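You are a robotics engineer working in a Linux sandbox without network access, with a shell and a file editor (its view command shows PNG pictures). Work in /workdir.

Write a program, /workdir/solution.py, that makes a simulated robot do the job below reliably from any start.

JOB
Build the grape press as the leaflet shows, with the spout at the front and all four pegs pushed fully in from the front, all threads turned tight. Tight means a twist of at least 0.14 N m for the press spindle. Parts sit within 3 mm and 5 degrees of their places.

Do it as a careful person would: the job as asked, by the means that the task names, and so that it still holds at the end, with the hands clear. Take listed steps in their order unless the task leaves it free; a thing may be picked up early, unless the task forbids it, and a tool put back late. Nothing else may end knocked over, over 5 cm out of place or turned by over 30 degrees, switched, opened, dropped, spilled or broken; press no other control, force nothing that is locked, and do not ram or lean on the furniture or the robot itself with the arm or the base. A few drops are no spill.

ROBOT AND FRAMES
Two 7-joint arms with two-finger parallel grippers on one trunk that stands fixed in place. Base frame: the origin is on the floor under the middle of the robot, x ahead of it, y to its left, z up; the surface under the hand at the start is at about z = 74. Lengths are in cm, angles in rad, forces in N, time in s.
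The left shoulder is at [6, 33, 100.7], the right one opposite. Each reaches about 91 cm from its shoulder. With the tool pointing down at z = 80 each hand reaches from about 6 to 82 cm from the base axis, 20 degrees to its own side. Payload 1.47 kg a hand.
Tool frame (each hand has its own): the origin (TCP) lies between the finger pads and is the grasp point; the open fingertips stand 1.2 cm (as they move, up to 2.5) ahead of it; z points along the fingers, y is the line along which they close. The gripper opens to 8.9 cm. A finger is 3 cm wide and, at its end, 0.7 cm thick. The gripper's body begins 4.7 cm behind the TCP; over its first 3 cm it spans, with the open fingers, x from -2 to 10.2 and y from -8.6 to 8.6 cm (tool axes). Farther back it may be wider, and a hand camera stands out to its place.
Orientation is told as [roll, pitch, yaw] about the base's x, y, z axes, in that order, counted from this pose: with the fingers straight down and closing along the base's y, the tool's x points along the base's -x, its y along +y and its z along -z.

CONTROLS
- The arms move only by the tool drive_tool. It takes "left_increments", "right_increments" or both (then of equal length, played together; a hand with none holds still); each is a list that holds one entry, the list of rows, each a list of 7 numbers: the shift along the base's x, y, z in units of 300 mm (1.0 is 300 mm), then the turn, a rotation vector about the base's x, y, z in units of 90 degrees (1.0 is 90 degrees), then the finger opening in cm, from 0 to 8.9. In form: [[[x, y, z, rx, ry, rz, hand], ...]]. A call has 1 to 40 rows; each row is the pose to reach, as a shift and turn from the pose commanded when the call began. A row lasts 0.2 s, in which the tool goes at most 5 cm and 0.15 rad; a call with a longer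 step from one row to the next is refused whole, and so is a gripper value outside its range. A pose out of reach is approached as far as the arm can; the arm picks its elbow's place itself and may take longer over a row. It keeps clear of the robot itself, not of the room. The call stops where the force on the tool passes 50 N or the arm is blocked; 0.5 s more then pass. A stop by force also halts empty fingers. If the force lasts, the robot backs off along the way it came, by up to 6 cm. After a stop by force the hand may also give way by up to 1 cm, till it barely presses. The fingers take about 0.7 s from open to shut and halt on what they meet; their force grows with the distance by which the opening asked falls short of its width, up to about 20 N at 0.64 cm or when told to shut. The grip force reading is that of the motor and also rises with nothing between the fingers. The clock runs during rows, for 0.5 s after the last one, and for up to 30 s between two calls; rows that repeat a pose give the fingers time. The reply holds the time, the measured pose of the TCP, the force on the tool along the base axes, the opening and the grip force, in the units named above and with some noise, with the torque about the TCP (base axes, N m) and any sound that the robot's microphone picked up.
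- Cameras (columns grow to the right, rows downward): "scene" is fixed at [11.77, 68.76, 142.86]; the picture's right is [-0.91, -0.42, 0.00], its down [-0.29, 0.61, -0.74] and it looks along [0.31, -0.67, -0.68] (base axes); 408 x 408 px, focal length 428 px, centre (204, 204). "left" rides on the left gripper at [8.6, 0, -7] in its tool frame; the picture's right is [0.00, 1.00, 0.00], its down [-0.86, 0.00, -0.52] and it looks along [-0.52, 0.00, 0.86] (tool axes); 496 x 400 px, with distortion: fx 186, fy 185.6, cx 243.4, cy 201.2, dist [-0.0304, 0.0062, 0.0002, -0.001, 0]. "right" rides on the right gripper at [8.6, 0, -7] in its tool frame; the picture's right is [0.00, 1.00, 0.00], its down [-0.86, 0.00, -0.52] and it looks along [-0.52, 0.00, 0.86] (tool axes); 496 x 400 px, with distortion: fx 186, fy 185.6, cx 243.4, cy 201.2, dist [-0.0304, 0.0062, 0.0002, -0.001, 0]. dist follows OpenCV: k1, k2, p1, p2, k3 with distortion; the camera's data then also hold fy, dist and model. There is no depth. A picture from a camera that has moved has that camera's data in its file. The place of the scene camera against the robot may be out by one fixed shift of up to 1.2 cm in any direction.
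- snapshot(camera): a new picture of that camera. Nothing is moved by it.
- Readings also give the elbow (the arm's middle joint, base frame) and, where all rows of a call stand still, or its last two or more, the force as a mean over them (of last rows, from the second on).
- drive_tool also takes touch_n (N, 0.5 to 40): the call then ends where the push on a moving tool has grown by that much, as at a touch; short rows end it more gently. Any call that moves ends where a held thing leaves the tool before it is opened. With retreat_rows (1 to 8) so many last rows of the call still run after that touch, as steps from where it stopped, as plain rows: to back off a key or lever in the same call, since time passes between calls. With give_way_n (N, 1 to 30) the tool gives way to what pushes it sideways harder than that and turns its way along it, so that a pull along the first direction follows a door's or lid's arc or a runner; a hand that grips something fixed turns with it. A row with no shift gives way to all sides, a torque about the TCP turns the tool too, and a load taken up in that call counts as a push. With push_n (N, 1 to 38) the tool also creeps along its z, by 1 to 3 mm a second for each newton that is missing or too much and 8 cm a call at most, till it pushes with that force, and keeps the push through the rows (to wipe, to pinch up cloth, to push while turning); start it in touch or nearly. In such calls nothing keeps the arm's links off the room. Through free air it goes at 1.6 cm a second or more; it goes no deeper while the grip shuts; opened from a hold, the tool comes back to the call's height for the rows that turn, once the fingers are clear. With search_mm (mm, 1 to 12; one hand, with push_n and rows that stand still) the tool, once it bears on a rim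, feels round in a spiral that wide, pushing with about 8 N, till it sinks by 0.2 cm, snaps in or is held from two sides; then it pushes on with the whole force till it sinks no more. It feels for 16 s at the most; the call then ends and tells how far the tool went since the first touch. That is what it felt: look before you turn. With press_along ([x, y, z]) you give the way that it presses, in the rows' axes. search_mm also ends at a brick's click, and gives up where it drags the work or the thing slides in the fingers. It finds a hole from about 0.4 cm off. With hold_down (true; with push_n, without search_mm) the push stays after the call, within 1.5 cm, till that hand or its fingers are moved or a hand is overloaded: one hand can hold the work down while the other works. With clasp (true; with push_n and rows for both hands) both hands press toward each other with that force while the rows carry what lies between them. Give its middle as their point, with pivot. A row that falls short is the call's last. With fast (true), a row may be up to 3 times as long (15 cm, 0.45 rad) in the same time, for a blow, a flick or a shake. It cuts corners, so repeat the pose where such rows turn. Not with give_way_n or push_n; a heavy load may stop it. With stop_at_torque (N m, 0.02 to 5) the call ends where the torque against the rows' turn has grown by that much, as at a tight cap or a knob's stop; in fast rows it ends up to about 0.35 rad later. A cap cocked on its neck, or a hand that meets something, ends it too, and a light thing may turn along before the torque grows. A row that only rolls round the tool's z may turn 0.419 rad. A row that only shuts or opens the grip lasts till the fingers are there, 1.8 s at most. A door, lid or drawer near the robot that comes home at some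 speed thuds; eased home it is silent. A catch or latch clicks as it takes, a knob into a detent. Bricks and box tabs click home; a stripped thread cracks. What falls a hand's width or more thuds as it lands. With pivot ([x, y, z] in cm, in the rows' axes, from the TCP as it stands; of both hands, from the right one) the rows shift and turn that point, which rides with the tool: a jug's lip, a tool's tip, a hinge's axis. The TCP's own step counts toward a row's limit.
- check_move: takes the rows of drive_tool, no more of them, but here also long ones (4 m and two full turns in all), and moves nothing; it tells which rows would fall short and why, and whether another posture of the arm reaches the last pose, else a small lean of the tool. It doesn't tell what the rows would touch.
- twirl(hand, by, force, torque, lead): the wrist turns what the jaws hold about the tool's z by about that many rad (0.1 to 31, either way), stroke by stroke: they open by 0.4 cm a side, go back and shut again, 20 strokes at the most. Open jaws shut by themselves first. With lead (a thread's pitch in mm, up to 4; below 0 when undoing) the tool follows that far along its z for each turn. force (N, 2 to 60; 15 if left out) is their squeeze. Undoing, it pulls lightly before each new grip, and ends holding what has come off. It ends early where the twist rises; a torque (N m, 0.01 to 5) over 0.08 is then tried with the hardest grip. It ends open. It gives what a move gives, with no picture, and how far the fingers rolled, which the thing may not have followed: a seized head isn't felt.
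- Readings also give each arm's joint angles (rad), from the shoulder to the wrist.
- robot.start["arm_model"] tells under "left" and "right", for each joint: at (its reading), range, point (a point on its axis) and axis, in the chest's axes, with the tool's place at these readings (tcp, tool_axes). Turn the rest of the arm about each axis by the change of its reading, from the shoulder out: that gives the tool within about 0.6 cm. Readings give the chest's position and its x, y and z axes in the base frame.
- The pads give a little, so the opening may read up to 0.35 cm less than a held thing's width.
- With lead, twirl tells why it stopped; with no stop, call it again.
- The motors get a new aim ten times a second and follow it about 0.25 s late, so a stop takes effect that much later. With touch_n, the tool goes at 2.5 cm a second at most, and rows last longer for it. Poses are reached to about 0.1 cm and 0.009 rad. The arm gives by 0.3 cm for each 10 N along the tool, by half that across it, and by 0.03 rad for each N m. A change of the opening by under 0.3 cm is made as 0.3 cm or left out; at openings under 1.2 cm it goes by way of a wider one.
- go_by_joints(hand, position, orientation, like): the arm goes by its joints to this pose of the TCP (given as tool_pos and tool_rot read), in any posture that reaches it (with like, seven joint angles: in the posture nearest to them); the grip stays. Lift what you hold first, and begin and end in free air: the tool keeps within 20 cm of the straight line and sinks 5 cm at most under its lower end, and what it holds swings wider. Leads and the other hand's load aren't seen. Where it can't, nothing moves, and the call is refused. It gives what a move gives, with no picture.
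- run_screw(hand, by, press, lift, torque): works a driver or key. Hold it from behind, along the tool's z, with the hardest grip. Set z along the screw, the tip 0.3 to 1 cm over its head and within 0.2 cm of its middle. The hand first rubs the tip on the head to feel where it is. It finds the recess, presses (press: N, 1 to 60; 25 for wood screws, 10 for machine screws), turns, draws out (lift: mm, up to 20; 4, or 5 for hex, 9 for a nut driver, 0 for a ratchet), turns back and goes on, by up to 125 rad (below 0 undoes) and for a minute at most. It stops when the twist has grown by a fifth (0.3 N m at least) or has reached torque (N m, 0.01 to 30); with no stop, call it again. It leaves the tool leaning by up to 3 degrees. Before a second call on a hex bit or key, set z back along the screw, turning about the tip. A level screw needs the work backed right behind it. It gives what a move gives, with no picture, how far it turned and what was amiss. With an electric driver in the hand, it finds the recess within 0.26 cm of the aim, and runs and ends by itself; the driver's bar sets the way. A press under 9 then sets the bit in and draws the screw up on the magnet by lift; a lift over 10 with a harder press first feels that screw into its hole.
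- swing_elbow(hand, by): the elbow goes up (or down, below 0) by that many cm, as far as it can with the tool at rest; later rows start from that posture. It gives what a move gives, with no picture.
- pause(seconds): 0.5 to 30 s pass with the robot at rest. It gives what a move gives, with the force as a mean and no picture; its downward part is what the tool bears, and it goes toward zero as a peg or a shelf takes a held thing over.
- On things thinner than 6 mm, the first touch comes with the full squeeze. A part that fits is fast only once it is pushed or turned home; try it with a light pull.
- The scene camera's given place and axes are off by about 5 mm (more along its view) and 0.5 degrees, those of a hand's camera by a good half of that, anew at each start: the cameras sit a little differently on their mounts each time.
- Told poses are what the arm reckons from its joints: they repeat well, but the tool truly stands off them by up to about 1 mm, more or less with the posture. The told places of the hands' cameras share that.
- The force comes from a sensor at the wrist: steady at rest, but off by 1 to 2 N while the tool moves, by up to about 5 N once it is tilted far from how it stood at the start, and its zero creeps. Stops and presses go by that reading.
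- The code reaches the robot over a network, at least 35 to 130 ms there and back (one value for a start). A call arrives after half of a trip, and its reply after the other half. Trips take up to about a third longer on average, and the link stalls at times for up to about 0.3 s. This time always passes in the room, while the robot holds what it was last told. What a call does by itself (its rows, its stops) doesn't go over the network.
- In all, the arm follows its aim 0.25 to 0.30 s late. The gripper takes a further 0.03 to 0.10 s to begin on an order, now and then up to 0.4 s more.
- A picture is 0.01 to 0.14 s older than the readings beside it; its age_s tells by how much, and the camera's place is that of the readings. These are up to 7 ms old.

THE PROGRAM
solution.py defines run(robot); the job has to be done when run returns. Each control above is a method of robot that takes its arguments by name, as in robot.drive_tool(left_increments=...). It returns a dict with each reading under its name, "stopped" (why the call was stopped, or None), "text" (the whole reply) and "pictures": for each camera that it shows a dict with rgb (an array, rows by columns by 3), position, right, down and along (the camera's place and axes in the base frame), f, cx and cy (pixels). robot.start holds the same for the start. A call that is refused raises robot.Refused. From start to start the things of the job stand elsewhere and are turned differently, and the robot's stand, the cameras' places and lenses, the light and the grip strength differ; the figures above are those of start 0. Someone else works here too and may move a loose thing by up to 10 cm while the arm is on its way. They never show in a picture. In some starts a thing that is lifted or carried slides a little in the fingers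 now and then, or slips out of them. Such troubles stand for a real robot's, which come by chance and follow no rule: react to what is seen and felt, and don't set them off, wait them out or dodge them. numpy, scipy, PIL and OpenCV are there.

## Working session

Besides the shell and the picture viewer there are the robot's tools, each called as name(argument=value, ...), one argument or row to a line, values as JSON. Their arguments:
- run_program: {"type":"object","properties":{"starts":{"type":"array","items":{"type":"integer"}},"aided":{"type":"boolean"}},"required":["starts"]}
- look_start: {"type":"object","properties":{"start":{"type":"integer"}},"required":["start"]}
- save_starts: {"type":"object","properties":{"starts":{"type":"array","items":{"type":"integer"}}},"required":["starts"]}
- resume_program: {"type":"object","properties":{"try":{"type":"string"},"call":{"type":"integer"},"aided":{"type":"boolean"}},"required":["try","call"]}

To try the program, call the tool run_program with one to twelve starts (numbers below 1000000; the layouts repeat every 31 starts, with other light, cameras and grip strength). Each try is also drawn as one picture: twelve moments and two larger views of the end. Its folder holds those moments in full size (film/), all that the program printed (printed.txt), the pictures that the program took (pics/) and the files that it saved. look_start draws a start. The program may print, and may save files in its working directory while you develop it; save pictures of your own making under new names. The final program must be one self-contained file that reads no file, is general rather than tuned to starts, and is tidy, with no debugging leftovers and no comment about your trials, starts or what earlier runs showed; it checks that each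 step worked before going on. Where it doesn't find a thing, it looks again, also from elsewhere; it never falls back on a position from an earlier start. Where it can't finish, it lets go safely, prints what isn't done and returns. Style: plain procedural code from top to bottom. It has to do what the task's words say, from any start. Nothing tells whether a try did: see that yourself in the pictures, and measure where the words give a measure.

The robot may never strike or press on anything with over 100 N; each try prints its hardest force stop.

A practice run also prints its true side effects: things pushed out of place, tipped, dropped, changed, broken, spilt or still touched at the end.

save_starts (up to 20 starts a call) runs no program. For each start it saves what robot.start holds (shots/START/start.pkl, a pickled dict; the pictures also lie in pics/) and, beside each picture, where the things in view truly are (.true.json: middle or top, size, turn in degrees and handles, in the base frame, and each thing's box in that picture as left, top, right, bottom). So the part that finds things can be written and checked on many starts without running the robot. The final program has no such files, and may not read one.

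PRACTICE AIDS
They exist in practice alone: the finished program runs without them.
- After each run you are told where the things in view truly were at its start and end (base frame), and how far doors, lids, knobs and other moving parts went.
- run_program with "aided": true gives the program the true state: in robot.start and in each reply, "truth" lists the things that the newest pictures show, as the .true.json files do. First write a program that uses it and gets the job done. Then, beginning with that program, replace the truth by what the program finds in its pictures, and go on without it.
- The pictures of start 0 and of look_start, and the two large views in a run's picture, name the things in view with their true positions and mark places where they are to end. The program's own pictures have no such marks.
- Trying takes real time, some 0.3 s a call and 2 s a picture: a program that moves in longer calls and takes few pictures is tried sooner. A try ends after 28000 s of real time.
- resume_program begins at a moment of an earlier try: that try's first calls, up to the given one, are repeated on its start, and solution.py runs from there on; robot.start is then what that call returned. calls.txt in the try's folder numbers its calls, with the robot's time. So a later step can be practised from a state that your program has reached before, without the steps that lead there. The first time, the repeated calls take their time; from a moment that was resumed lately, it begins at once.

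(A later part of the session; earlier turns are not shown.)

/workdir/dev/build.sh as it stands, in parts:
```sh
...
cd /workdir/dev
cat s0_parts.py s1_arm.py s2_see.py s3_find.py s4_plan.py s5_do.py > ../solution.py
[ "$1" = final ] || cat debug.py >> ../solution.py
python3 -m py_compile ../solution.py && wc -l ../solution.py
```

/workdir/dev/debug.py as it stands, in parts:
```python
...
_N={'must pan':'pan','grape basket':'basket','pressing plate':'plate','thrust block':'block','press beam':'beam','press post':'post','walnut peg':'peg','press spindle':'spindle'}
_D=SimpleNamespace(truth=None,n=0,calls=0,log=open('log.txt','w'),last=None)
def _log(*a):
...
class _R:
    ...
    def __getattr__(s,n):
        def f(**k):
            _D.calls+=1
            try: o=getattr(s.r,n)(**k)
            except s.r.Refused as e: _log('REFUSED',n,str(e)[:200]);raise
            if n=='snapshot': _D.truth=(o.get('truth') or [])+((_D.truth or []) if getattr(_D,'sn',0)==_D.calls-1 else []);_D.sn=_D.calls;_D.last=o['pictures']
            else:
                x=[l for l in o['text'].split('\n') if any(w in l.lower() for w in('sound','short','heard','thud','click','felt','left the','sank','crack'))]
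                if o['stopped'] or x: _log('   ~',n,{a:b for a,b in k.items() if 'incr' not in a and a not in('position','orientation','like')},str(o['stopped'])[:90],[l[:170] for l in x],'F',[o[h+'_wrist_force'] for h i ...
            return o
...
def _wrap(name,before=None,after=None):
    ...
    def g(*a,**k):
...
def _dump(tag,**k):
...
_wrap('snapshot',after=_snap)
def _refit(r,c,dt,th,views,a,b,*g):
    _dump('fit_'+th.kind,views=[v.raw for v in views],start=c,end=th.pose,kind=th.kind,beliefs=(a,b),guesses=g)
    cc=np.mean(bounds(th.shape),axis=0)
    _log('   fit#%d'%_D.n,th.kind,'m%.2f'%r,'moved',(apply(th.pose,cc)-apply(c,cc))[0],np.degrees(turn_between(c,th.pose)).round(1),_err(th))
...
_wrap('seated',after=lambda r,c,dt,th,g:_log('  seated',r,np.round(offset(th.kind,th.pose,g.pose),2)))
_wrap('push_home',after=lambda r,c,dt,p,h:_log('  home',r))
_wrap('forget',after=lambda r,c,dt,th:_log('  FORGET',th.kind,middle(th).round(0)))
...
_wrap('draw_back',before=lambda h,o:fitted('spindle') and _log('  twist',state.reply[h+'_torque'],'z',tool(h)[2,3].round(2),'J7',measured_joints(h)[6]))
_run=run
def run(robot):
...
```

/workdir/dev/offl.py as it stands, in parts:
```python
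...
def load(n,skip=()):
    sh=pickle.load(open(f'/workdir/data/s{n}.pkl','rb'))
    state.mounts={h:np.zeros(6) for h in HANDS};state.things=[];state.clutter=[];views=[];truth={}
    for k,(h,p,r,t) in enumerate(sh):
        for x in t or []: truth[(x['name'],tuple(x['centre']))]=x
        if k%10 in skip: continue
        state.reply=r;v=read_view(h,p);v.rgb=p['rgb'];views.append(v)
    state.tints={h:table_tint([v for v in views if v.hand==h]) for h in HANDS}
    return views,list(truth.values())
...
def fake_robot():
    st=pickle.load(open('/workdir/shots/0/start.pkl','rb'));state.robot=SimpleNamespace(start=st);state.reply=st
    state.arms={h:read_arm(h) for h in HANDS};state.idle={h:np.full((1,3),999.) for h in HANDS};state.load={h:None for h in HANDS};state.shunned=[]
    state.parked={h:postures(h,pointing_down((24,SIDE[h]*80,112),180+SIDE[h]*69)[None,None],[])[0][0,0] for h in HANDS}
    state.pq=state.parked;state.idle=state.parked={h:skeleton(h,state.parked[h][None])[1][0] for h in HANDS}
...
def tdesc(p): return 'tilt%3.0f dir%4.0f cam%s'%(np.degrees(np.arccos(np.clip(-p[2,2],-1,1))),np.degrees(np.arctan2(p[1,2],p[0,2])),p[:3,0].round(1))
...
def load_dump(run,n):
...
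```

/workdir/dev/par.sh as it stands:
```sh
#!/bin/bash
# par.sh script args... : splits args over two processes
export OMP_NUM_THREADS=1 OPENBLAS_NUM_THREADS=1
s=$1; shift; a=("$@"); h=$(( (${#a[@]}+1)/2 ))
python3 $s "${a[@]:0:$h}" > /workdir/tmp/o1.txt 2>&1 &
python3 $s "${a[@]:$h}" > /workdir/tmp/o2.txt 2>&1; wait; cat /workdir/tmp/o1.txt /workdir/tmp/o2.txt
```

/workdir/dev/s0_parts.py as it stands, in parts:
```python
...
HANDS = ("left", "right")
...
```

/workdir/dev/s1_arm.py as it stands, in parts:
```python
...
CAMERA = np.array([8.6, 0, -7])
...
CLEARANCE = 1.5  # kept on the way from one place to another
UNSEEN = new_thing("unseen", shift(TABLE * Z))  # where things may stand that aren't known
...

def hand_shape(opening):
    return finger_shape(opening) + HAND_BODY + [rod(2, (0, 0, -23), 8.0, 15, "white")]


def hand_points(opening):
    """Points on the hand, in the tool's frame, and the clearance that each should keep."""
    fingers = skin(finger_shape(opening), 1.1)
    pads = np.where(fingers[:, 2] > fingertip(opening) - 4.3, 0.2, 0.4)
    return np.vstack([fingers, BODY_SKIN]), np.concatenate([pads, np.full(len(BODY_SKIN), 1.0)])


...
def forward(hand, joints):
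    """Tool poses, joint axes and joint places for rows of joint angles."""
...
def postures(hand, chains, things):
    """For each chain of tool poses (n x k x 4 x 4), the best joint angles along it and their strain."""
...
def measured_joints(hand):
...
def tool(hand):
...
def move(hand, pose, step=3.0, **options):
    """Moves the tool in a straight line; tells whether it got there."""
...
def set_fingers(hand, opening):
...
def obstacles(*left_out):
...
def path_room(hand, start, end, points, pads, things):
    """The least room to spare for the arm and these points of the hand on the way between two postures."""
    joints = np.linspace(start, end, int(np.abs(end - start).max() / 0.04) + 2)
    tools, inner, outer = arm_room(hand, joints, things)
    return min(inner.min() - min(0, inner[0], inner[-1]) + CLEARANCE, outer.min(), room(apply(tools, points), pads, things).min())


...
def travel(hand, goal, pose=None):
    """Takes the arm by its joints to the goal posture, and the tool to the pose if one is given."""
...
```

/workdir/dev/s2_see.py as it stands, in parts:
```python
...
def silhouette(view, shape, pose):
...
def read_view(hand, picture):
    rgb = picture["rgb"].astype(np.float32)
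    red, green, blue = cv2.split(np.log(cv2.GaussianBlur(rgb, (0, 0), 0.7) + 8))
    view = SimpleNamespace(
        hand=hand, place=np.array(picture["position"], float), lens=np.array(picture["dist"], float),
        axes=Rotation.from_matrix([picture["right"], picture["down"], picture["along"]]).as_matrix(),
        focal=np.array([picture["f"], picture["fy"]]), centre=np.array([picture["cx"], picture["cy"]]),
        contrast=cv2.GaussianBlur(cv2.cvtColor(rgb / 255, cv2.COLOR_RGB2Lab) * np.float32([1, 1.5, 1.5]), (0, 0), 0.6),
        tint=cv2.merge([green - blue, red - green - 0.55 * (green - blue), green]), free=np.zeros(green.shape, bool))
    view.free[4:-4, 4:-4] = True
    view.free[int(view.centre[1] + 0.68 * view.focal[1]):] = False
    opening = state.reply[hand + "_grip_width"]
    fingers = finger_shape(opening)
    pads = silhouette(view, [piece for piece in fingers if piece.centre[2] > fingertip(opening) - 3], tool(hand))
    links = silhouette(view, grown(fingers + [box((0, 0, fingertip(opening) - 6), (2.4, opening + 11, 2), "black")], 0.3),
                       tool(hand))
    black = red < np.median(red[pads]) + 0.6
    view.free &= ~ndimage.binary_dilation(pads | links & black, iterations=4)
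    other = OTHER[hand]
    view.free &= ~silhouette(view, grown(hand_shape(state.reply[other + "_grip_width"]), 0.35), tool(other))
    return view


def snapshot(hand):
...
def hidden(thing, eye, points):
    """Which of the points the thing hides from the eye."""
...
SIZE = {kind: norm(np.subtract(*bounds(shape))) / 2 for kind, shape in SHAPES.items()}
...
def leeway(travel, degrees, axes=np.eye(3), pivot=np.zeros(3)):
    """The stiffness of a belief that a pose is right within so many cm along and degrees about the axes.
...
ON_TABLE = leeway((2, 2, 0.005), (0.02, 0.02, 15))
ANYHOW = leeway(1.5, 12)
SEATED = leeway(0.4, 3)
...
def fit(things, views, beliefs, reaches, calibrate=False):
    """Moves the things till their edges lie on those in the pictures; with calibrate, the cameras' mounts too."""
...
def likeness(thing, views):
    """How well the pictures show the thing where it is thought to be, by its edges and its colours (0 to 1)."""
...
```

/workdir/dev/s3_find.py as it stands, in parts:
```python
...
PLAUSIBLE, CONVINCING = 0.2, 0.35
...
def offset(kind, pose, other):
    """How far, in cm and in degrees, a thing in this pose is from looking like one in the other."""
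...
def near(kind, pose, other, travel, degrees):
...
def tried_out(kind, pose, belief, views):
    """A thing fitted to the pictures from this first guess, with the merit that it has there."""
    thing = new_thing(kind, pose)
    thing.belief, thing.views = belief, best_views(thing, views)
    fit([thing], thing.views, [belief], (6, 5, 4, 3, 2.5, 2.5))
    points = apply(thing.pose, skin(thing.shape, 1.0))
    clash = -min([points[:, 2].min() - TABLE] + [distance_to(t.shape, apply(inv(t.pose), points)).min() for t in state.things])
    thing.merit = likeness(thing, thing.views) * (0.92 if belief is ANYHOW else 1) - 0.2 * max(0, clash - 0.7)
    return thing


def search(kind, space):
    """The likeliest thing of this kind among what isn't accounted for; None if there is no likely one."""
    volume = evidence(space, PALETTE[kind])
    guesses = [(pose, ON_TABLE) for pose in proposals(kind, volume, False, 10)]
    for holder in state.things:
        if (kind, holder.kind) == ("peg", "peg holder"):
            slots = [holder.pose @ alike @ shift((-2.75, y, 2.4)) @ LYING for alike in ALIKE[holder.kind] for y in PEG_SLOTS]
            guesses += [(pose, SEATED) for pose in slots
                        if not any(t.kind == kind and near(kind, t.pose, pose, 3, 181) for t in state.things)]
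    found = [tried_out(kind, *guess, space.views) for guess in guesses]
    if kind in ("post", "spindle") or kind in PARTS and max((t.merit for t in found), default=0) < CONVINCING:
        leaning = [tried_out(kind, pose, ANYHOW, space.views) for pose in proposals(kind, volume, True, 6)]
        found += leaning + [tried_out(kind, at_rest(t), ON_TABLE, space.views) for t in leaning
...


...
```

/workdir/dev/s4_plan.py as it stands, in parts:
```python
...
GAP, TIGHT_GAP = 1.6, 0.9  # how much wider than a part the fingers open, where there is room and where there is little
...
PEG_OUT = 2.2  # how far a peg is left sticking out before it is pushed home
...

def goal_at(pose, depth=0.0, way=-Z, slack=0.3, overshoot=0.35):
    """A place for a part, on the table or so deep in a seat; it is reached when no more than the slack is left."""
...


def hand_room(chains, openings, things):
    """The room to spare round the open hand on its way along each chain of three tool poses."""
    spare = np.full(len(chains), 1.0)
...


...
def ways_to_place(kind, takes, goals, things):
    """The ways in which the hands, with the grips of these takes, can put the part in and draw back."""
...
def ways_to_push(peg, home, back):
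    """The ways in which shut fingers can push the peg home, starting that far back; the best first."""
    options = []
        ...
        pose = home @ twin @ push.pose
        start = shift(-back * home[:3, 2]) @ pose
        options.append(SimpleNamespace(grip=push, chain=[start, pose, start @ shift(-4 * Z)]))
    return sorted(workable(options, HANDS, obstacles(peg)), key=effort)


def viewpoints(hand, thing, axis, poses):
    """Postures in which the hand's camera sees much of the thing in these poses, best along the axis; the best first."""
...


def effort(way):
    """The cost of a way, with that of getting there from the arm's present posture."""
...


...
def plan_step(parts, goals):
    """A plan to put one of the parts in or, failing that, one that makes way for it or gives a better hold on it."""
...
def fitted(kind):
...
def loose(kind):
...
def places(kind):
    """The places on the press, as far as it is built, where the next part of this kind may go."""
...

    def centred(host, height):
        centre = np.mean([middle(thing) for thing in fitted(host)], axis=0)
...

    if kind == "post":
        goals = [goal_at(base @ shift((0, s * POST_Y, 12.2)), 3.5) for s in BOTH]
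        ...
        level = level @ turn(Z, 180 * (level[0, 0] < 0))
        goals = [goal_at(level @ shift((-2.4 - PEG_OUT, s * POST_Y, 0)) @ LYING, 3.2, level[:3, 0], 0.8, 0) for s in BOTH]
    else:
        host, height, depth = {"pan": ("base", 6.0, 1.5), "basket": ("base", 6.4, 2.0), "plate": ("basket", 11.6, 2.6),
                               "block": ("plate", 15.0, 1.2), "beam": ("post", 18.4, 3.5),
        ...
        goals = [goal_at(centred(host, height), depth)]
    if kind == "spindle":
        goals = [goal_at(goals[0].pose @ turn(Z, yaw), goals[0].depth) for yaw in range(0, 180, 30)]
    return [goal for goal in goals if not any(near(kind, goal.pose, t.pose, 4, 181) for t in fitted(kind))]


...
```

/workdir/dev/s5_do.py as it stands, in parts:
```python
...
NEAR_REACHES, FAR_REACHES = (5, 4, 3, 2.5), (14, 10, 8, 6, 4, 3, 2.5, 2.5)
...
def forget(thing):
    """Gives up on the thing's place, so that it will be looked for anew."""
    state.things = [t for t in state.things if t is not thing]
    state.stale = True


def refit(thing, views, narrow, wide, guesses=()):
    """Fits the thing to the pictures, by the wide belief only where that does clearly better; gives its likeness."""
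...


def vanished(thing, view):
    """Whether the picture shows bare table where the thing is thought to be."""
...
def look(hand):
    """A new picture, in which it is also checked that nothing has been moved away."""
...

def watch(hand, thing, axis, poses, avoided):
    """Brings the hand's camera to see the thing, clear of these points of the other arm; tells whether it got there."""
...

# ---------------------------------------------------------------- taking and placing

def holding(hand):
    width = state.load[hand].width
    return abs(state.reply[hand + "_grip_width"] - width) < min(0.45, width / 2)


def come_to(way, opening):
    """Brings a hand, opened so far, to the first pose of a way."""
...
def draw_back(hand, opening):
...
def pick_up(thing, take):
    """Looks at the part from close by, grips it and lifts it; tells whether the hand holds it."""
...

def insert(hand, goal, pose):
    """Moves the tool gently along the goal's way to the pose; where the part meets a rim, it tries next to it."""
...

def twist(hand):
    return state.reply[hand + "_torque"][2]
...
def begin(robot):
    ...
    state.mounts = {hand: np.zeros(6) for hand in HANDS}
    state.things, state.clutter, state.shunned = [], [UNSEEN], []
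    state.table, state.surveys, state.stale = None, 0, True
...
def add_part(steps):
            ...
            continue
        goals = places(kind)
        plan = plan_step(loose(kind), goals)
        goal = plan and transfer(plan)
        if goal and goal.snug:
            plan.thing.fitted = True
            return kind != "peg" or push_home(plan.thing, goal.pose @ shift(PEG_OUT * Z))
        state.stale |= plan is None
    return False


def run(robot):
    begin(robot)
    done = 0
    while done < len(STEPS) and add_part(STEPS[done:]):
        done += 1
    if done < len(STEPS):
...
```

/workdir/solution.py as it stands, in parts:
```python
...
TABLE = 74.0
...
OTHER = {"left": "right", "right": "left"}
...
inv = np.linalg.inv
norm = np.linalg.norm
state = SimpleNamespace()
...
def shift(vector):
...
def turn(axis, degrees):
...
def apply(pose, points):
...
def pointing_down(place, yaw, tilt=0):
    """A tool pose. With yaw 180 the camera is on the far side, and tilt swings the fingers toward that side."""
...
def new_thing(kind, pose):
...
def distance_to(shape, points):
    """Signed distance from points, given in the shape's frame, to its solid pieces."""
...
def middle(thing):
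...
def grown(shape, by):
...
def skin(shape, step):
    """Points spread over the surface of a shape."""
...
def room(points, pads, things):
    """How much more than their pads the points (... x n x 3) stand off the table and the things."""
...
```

```bash
cd /workdir/dev && cp -r /workdir/dev /workdir/tmp/dev_ctx4 && python3 - <<'E'
import re
def sub(f,a,b,n=1):
    s=open(f).read();assert s.count(a)>=1,(f,a);open(f,'w').write(s.replace(a,b) if n==0 else s.replace(a,b,n))
def between(f,a,b,new):
    s=open(f).read();i=s.index(a);j=s.index(b,i);open(f,'w').write(s[:i]+new+s[j:])
sub('s1_arm.py',"inner.min() - min(0, inner[0], inner[-1]) + CLEARANCE","inner.min() - min(0, inner[0]) + CLEARANCE * (inner.min() >= min(0, inner[0]))")
sub('s1_arm.py','''    return min(inner.min() - min(0, inner[0]) + CLEARANCE * (inner.min() >= min(0, inner[0])), outer.min(), room(apply(tools, points), pads, things).min())''',
'''    if inner.min() < min(0, inner[0]) - 0.3:
        return -99
    return min(outer.min(), room(apply(tools, points), pads, things).min())''')
# own picture only: the other hand is parked
sub('s2_see.py','''    other = OTHER[hand]
    view.free &= ~silhouette(view, grown(hand_shape(state.reply[other + "_grip_width"]), 0.35), tool(other))
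''','')
between('s1_arm.py','def hand_shape','def hand_points','')
sub('s3_find.py','''    found = [tried_out(kind, *guess, space.views) for guess in guesses]
''','''    guesses += [(thing.pose, SEATED) for thing in state.lost if thing.kind == kind]
    found = [tried_out(kind, pose, belief, space.views) for pose, belief in guesses
             if not any(t.kind == kind and near(kind, t.pose, pose, 1.5, 181) for t in state.things)]
''')
sub('s3_find.py','''            guesses += [(pose, SEATED) for pose in slots
                        if not any(t.kind == kind and near(kind, t.pose, pose, 3, 181) for t in state.things)]
''','''            guesses += [(pose, SEATED) for pose in slots]
''')
sub('s3_find.py',"near(kind, t.pose, pose, 1.5, 181)","near(kind, t.pose, pose, 3 if belief is SEATED else 1, 181)")
sub('s3_find.py','''    clash = -min([points[:, 2].min() - TABLE] + [distance_to(t.shape, apply(inv(t.pose), points)).min() for t in state.things])
''','''    clash = -min([points[:, 2].min() - TABLE] + [distance_to(t.shape, apply(inv(t.pose), points)).min()
                                                 for t in state.things if belief is not SEATED])
''')
between('s4_plan.py','def goal_at','def hand_room','''def goal_at(pose, depth=0.0, way=-Z):
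    """A place for a part: on the table, or so deep in a seat that it enters along this way."""
    return SimpleNamespace(pose=pose, depth=depth, way=way, snug=depth > 0)


def sits_at(thing, goal):
    """Whether the part is in this seat; a peg may be more or less far in."""
    along = (middle(thing) - middle(new_thing(thing.kind, goal.pose))) @ goal.way
    along = np.clip(along, -1.2, PEG_OUT) * (thing.kind == "peg")
    return near(thing.kind, thing.pose, shift(along * goal.way) @ goal.pose, 0.45, 7 if thing.kind in ("peg", "spindle") else 3.5)


''')
sub('s4_plan.py',"3.2, level[:3, 0], 0.8, 0)","3.2, level[:3, 0])")
between('s4_plan.py','def viewpoints','def effort','''def viewpoints(hand, thing, former):
    """Postures in which the hand's camera sees much of the thing, from another side than the former place; the best first."""
    points = apply(thing.pose, np.random.default_rng(0).permutation(skin(thing.shape, 0.5))[:50])
    target = middle(thing)
    tools = np.array([pointing_down(target, yaw, tilt) @ turn(Z, roll) @ shift(-(back + SIZE[thing.kind] / 2) * Z)
                      for yaw, tilt, roll, back in product(range(0, 360, 30), (15, 40), range(0, 360, 90), (12, 20))])
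    tools = tools[room(apply(tools, hand_points(0)[0]), hand_points(0)[1], obstacles()) > 2]
    joints, costs = postures(hand, tools[:, None], obstacles()) if len(tools) else (np.zeros((0, 1, 7)), [])
    screens = [t for t in obstacles(thing) if norm(middle(t) - target) < SIZE[t.kind] + 8]
    found = []
    for pose, posture, cost in zip(tools, joints[:, 0], costs):
        if cost < 2:
            eye = apply(pose, CAMERA)[0]
            share = 1 - np.any([np.zeros(len(points))] + [hidden(screen, eye, points) for screen in screens], axis=0).mean()
            aside = norm(np.cross(eye - target, former - target)) / norm(eye - target) / norm(former - target)
            detour = cost + 0.5 * np.abs(posture - measured_joints(hand)).sum()
            found.append((share * (0.2 + aside) / norm(eye - target) / (4 + detour), posture))
    return [posture for _, posture in sorted(found, key=lambda item: -item[0])]


''')
sub('s4_plan.py','''    """The ways in which shut fingers can push the peg home, starting that far back; the best first."""''','''    """The ways in which shut fingers can push the peg home, from that far back and with room beyond; the best first."""''')
sub('s4_plan.py','''        start = shift(-back * home[:3, 2]) @ pose
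        options.append(SimpleNamespace(grip=push, chain=[start, pose, start @ shift(-4 * Z)]))''','''        start, beyond = (shift(along * home[:3, 2]) @ pose for along in (-back, 0.6))
        options.append(SimpleNamespace(grip=push, home=pose, chain=[start, beyond, start @ shift(-4 * Z)]))''')
between('s4_plan.py','    def centred','    if kind == "post":','''    def centred(host, height, share):
        """The place at this height, moved from the base's axis toward that of the host by a share."""
        axes = [thing.pose[:3, 3] + thing.pose[:3, 2] * (TABLE + height - thing.pose[2, 3]) / thing.pose[2, 2]
                for thing in fitted(host)]
        return shift((*share * (np.mean(axes, axis=0) - base[:3, 3])[:2], height)) @ base

''')
between('s4_plan.py','        host, height, depth = {','    if kind == "spindle":\n        goals','''        host, height, share, depth = {"pan": ("base", 6.0, 0, 1.5), "basket": ("pan", 6.4, 0.3, 2.0),
                                      "plate": ("basket", 11.6, 0.5, 2.6), "block": ("plate", 15.0, 0.9, 1.2),
                                      "beam": ("post", 18.4, 0.7, 3.5), "spindle": ("beam", 20.3, 1, 2.0)}[kind]
        goals = [goal_at(centred(host, height, share), depth)]
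''')
f='s5_do.py'
sub(f,'''    state.things = [t for t in state.things if t is not thing]
    state.stale = True
''','''    state.things = [t for t in state.things if t is not thing]
    state.lost, state.stale = state.lost[-2:] + [thing], True
''')
between(f,'def refit','def vanished','''def refit(thing, views, narrow, wide):
    """Fits the thing to the pictures, by the wide belief only where that does clearly better; gives its likeness."""
    results = []
    for thing.pose, belief, reaches, bonus in ((thing.pose, narrow, NEAR_REACHES, 1.25), (thing.pose, wide, FAR_REACHES, 1)):
        fit([thing], views, [belief], reaches)
        results.append((likeness(thing, views), bonus, thing.pose))
    merit, _, thing.pose = max(results, key=lambda result: result[0] * result[1])
    return merit


''')
between(f,'def watch','# ---------------------------------------------------------------- taking','''def check_on(hand, thing):
    """Looks from two sides at a part that has just been let go of; tells whether it is about where it was left."""
    views = [look(hand)]
    set_fingers(hand, 0)
    if any(travel(hand, posture) for posture in viewpoints(hand, thing, views[0].place)[:4]):
        views.append(look(hand))
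    thing.merit = refit(thing, views, thing.belief + leeway(0.2, 1.5), thing.belief)
    if thing.merit < PLAUSIBLE:
        forget(thing)
    return thing.merit >= PLAUSIBLE


''')
between(f,'def insert','def twist','''def feel_in(hand, goal, pose):
    """Moves the tool gently to the pose and a little beyond; gives how far short of it the part met something."""
    beyond = 0 if state.load[hand].thing.kind == "peg" and goal.snug else 0.7
    for force in (4, 12):
        free = move(hand, shift(beyond * goal.way) @ pose, 0.2, touch_n=force)
        short = (pose[:3, 3] - tool(hand)[:3, 3]) @ goal.way
        if short < 0.3 or goal.snug and short > goal.depth - 0.7 or not holding(hand):
            break
    return -np.inf if free and beyond else short


def insert(hand, goal, pose):
    """Puts the part in its seat; where it meets a rim, it tries next to it. Tells whether it may be let go of."""
    across = np.cross(goal.way, tool(hand)[:3, 1])
    across /= norm(across)
    for a, b in PECKS:
        end = shift(a * across + b * np.cross(goal.way, across)) @ pose
        before = shift(-(goal.depth + 0.6) * goal.way) @ end
        move(hand, before, 0.7, touch_n=5)
        short = feel_in(hand, goal, end)
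        if not holding(hand) or not goal.snug or -1 < short < max(0.35, goal.depth - 2):
            return True
        move(hand, before, 1.0)
        if short < -1:
            break
    return False


def deliver(hand, goals):
    """Carries the part in the hand to one of the goals and puts it in; gives the way by which that was done."""
    load = state.load[hand]
    grip = SimpleNamespace(pose=inv(load.pose), openings=(load.width + GAP, load.width + TIGHT_GAP), cost=0)
    ways = ways_to_place(load.thing.kind, [SimpleNamespace(hand=hand, grip=grip)], goals, obstacles(load.thing))
    way = next((way for way in sorted(ways, key=effort)[:6] if holding(hand) and travel(hand, way.joints[0], way.chain[0])), None)
    if way is None or not holding(hand):
        return None
    if insert(hand, way.goal, way.chain[1]):
        return way
    move(hand, way.chain[0], 1.0)
    state.shunned.append(way.chain[1])
    return None


def put_back(take):
    """Puts the part in the hand down where it was taken or, failing that, right below."""
    hand = take.hand
    pose = take.chain[1] if travel(hand, take.joints[2], take.chain[2]) else shift((TABLE - tool(hand)[2, 3]) * Z) @ tool(hand)
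    if holding(hand):
        feel_in(hand, goal_at(pose), pose)
    state.shunned.append(pose)


def transfer(plan):
    """Carries out a plan; gives the goal at which the part has been left, if it is in a seat."""
    thing, hand = plan.thing, plan.take.hand
    if not pick_up(thing, plan.take):
        return None
    rest, way = thing.pose, deliver(hand, plan.goals)
    if way is None and holding(hand):
        put_back(plan.take)
    if way is None and not holding(hand):
        state.load[hand] = None
        forget(thing)
        return None
    if way:
        thing.pose, thing.belief = way.goal.pose, ANYHOW if way.goal.snug else ON_TABLE
    draw_back(hand, (way or plan.take).opening)
    if way and way.goal.snug and thing.kind == "peg":
        return way.goal
    return way.goal if check_on(hand, thing) and way and way.goal.snug and sits_at(thing, way.goal) else None


# ---------------------------------------------------------------- pegs and spindle

def push_home(peg, goal):
    """Pushes a peg that sticks in its hole fully in; tells whether it is felt to stand fast there."""
    home = goal.pose @ shift(PEG_OUT * Z)
    for _ in range(3):
        push = next((push for push in ways_to_push(peg, home, PEG_OUT + 2)[:6] if come_to(push, 0)), None)
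        if push is None:
            break
        shorts = []
        while len(shorts) < 4 and (len(shorts) < 2 or shorts[-2] - shorts[-1] > 0.08):
            move(push.hand, shift(1.4 * goal.way) @ push.home, 0.15, touch_n=38 if shorts else 28)
            shorts.append((push.home[:3, 3] - tool(push.hand)[:3, 3]) @ goal.way)
        move(push.hand, push.chain[0], 1.0)
        if abs(shorts[-1]) < 0.4:
            peg.pose = home
            return True
        state.shunned.append(push.chain[1])
    return False


''')
sub(f,'''# ---------------------------------------------------------------- taking and placing

''','''# ---------------------------------------------------------------- taking and placing

PECKS = ((0, 0), (0.25, 0), (-0.25, 0), (0, 0.25), (0, -0.25), (0.5, 0), (-0.5, 0))


''')
sub(f,"    rest, way = thing.pose, deliver(hand, plan.goals)","    way = deliver(hand, plan.goals)")
sub(f,"state.things, state.clutter, state.shunned = [], [UNSEEN], []","state.things, state.lost, state.clutter, state.shunned = [], [], [UNSEEN], []")
between(f,'        goals = places(kind)\n        plan = plan_step','def run','''        goals = places(kind)
        part, goal = next(((part, goal) for part in loose(kind) for goal in goals if sits_at(part, goal)), (None, None))
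        if part is None:
            plan = plan_step(loose(kind), goals)
            state.stale = plan is None
            part, goal = plan and plan.thing, plan and transfer(plan)
        if goal and (kind != "peg" or push_home(part, goal)):
            part.fitted = True
            return True
        if goal:
            forget(part)
    return False


''')
# debug
f='debug.py'
s=open(f).read()
s=re.sub(r"_wrap\('watch'.*\n","",s);s=re.sub(r"_wrap\('seated'.*\n","_wrap('sits_at',after=lambda r,c,dt,th,g:norm(middle(th)-g.pose[:3,3])<9 and _log('  sits',r,np.round(offset(th.kind,th.pose,g.pose),2)))\n",s)
s=re.sub(r"_wrap\('put_down'.*\n","_wrap('put_back',before=lambda t:_log('  PUT BACK'))\n_wrap('feel_in',after=lambda r,c,dt,h,g,p:_log('   feel %.2f'%r,state.reply[h+'_wrist_force']))\n",s)
s=s.replace("_wrap('push_home',after=lambda r,c,dt,p,h:_log('  home',r))","_wrap('push_home',after=lambda r,c,dt,p,h:_log('  home',r,_D.push));_D.push=[]\n_wrap('move',after=lambda r,c,dt,h,p,*a:a==(0.15,) and _D.push.append(round(float(tool(h)[0,3]-p[0,3]+1.4),2)))\n_wrap('ways_to_push',before=lambda *a:_D.push.clear())")
s=s.replace("if o['stopped'] or x:","if o['stopped'] and 'as was asked' not in o['stopped'] or x:")
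s=s.replace("_run=run","""def _inhand(tag,hand):
    ld=state.load[hand]
    if not ld: return
    v=snapshot(hand);th=ld.thing;old=th.pose;th.pose=tool(hand)@ld.pose;ts=[t for t in v.raw[3] or [] if _N.get(t['name'])==th.kind]
    _dump(tag+'_'+th.kind,views=[v.raw],end=th.pose,kind=th.kind)
    if ts:
        t=min(ts,key=lambda t:norm(middle(th)-t['centre']))
        _log('   INHAND#%d'%_D.n,tag,(t['centre']-middle(th))@tool(hand)[:3,:3],'tilt %s/%.0f'%(t.get('tilt'),np.degrees(np.arccos(th.pose[2,2].clip(-1,1)))))
    th.pose=old
_wrap('insert',before=lambda h,g,p:_inhand('hover',h))
_wrap('deliver',before=lambda h,g:_inhand('lift',h))
def _held(r,c,dt,h):
    if state.load[h] and not hasattr(state.load[h],'seen'): state.load[h].seen=1;_inhand('grip',h)
_wrap('holding',after=_held)
_run=run""")
s=s.replace("def _refit(r,c,dt,th,views,a,b,*g):","def _refit(r,c,dt,th,views,a,b):").replace(",guesses=g","")
open(f,'w').write(s)
sub('offl.py',"state.shunned=[]","state.shunned=[];state.lost=[]")
sub('offl.py',"state.things=[];state.clutter=[];views=[]","state.things=[];state.lost=[];state.clutter=[];views=[]")
E
grep -n "slack\|overshoot\|OTHER" s*_*.py; ./build.sh; python3 -m pyflakes ../solution.py 2>&1 | head
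```

```text
s0_parts.py:19:OTHER = {"left": "right", "right": "left"}
s1_arm.py:92:    apart = norm(points[:, 4:, None] - state.idle[OTHER[hand]], axis=-1).min(axis=(1, 2)) - 18.5
s1_arm.py:289:    return park(OTHER[hand]) or not state.load[hand] and park(hand) and park(OTHER[hand])
1680 ../solution.py
python3.13: No module named pyflakes
```

```bash
cd /workdir && cat > tmp/t.py <<'E'
exec(open('/workdir/dev/offl.py').read())
for run,n,hand in (('023_start7',8,'left'),('023_start7',21,'right'),('023_start7',25,'left'),('023_start7',47,'right')):
    d,V,th=load_dump(run,n);state.load={h:None for h in HANDS}
    t=time.time();e=apply(tool(hand),CAMERA)[0];vs=viewpoints(hand,th,e)
    print(th.kind,len(vs),'%.1fs'%(time.time()-t),e-middle(th))
    for q in vs[:3]:
        T=forward(hand,q[None])[0][0];print('  ',apply(T,CAMERA)[0]-middle(th),tdesc(T),np.abs(q-measured_joints(hand)).sum().round(1))
    print([ (g.pose[:3,3]) for k in ('basket','plate','block','beam','spindle') if fitted({'basket':'pan','plate':'basket','block':'plate','beam':'post','spindle':'beam'}[k]) for g in places(k)[:1]])
d,V,th=load_dump('023_start7',35)
t=time.time();g=places('peg');w=ways_to_push(th,th.pose@shift(2.2*Z),4.2);print(len(w),time.time()-t,[tdesc(x.chain[1]) for x in w[:3]],[sits_at(th,x) for x in g])
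E
python3 tmp/t.py; timeout 500 dev/par.sh dev/t5.py 0 7 2>&1 | tail -40
```

```text
pan 120 0.4s [9.13 8.48 9.3 ]
   [-7.73 -4.46 24.02] tilt 40 dir  30 cam[0.7 0.4 0.6] 2.7
   [ 1.03  1.78 25.54] tilt 15 dir  60 cam[0.5 0.8 0.3] 1.5
   [ 4.32 -9.71 23.31] tilt 15 dir  60 cam[ 0.9 -0.5  0. ] 3.0
[]
block 143 0.5s [ 6.04 -5.87 15.7 ]
   [-7.18 14.08 15.8 ] tilt 40 dir -30 cam[0.5 0.9 0. ] 3.0
   [ 0.82 15.78 15.8 ] tilt 40 dir -60 cam[ 0.9  0.5 -0. ] 2.9
   [-9.92 17.19 10.27] tilt 40 dir -60 cam[-0.4  0.7 -0.6] 4.5
[array([49.92, -7.17, 89.  ])]
post 80 0.5s [-9.47  0.19 17.86]
   [11.01 19.06 12.85] tilt 40 dir-120 cam[ 0.4  0.7 -0.6] 4.9
   [ 7.26 12.57 20.95] tilt 15 dir-120 cam[ 0.5  0.8 -0.3] 4.2
   [-0.   14.52 20.95] tilt 15 dir -90 cam[-0.   1.  -0.3] 2.9
[]
beam 112 0.5s [-0.02  8.52 14.71]
   [  8.6  -16.72  19.93] tilt 40 dir  90 cam[1. 0. 0.] 2.8
   [ 15.81 -10.18  19.93] tilt 40 dir 120 cam[0.9 0.5 0. ] 3.1
   [ -0.   -23.31  14.4 ] tilt 40 dir  90 cam[-0.  -0.8 -0.6] 4.4
[array([49.93, -7.2 , 92.4 ])]
33 0.22893857955932617 ['tilt 38 dir -20 cam[-0.8 -0.1 -0.6]', 'tilt 45 dir -36 cam[-0.8 -0.3 -0.5]', 'tilt 35 dir  -0 cam[-0.8  0.  -0.6]'] [np.False_, np.True_]
L 0 [ 50.07 -11.91  77.5 ]
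   post ASIDE spindle to [66. 42.] l 0.1=0.0+0.0+0.0 tilt  0 dir  33 cam[ 0. -1. -0.] -> tilt  0 dir   2 cam[ 0. -1.  0.] 11s 
   post  l 3.2=1.0+1.2+0.5 tilt 30 dir -91 cam[ 0.   0.9 -0.5] -> tilt 60 dir  -0 cam[ 0.5 -0.   0.9] 4s 
   spindle  l 1.8=0.3+0.3+1.0 tilt 60 dir  18 cam[0.5 0.2 0.9] -> tilt 60 dir -44 cam[ 0.4 -0.3  0.9] 2s 
L 7 [49.94 -7.1  77.5 ]
   BOXED spindle [67.82 -1.13 75.23] ('left', array([57.01, 44.22]), np.float64(1.9941841813525314)) 5s
   spindle  l 2.9=0.2+0.7+1.5 tilt  8 dir-128 cam[ 0.6  0.8 -0.1] -> tilt 75 dir -30 cam[ 0.2 -0.1  1. ] 2s 
```

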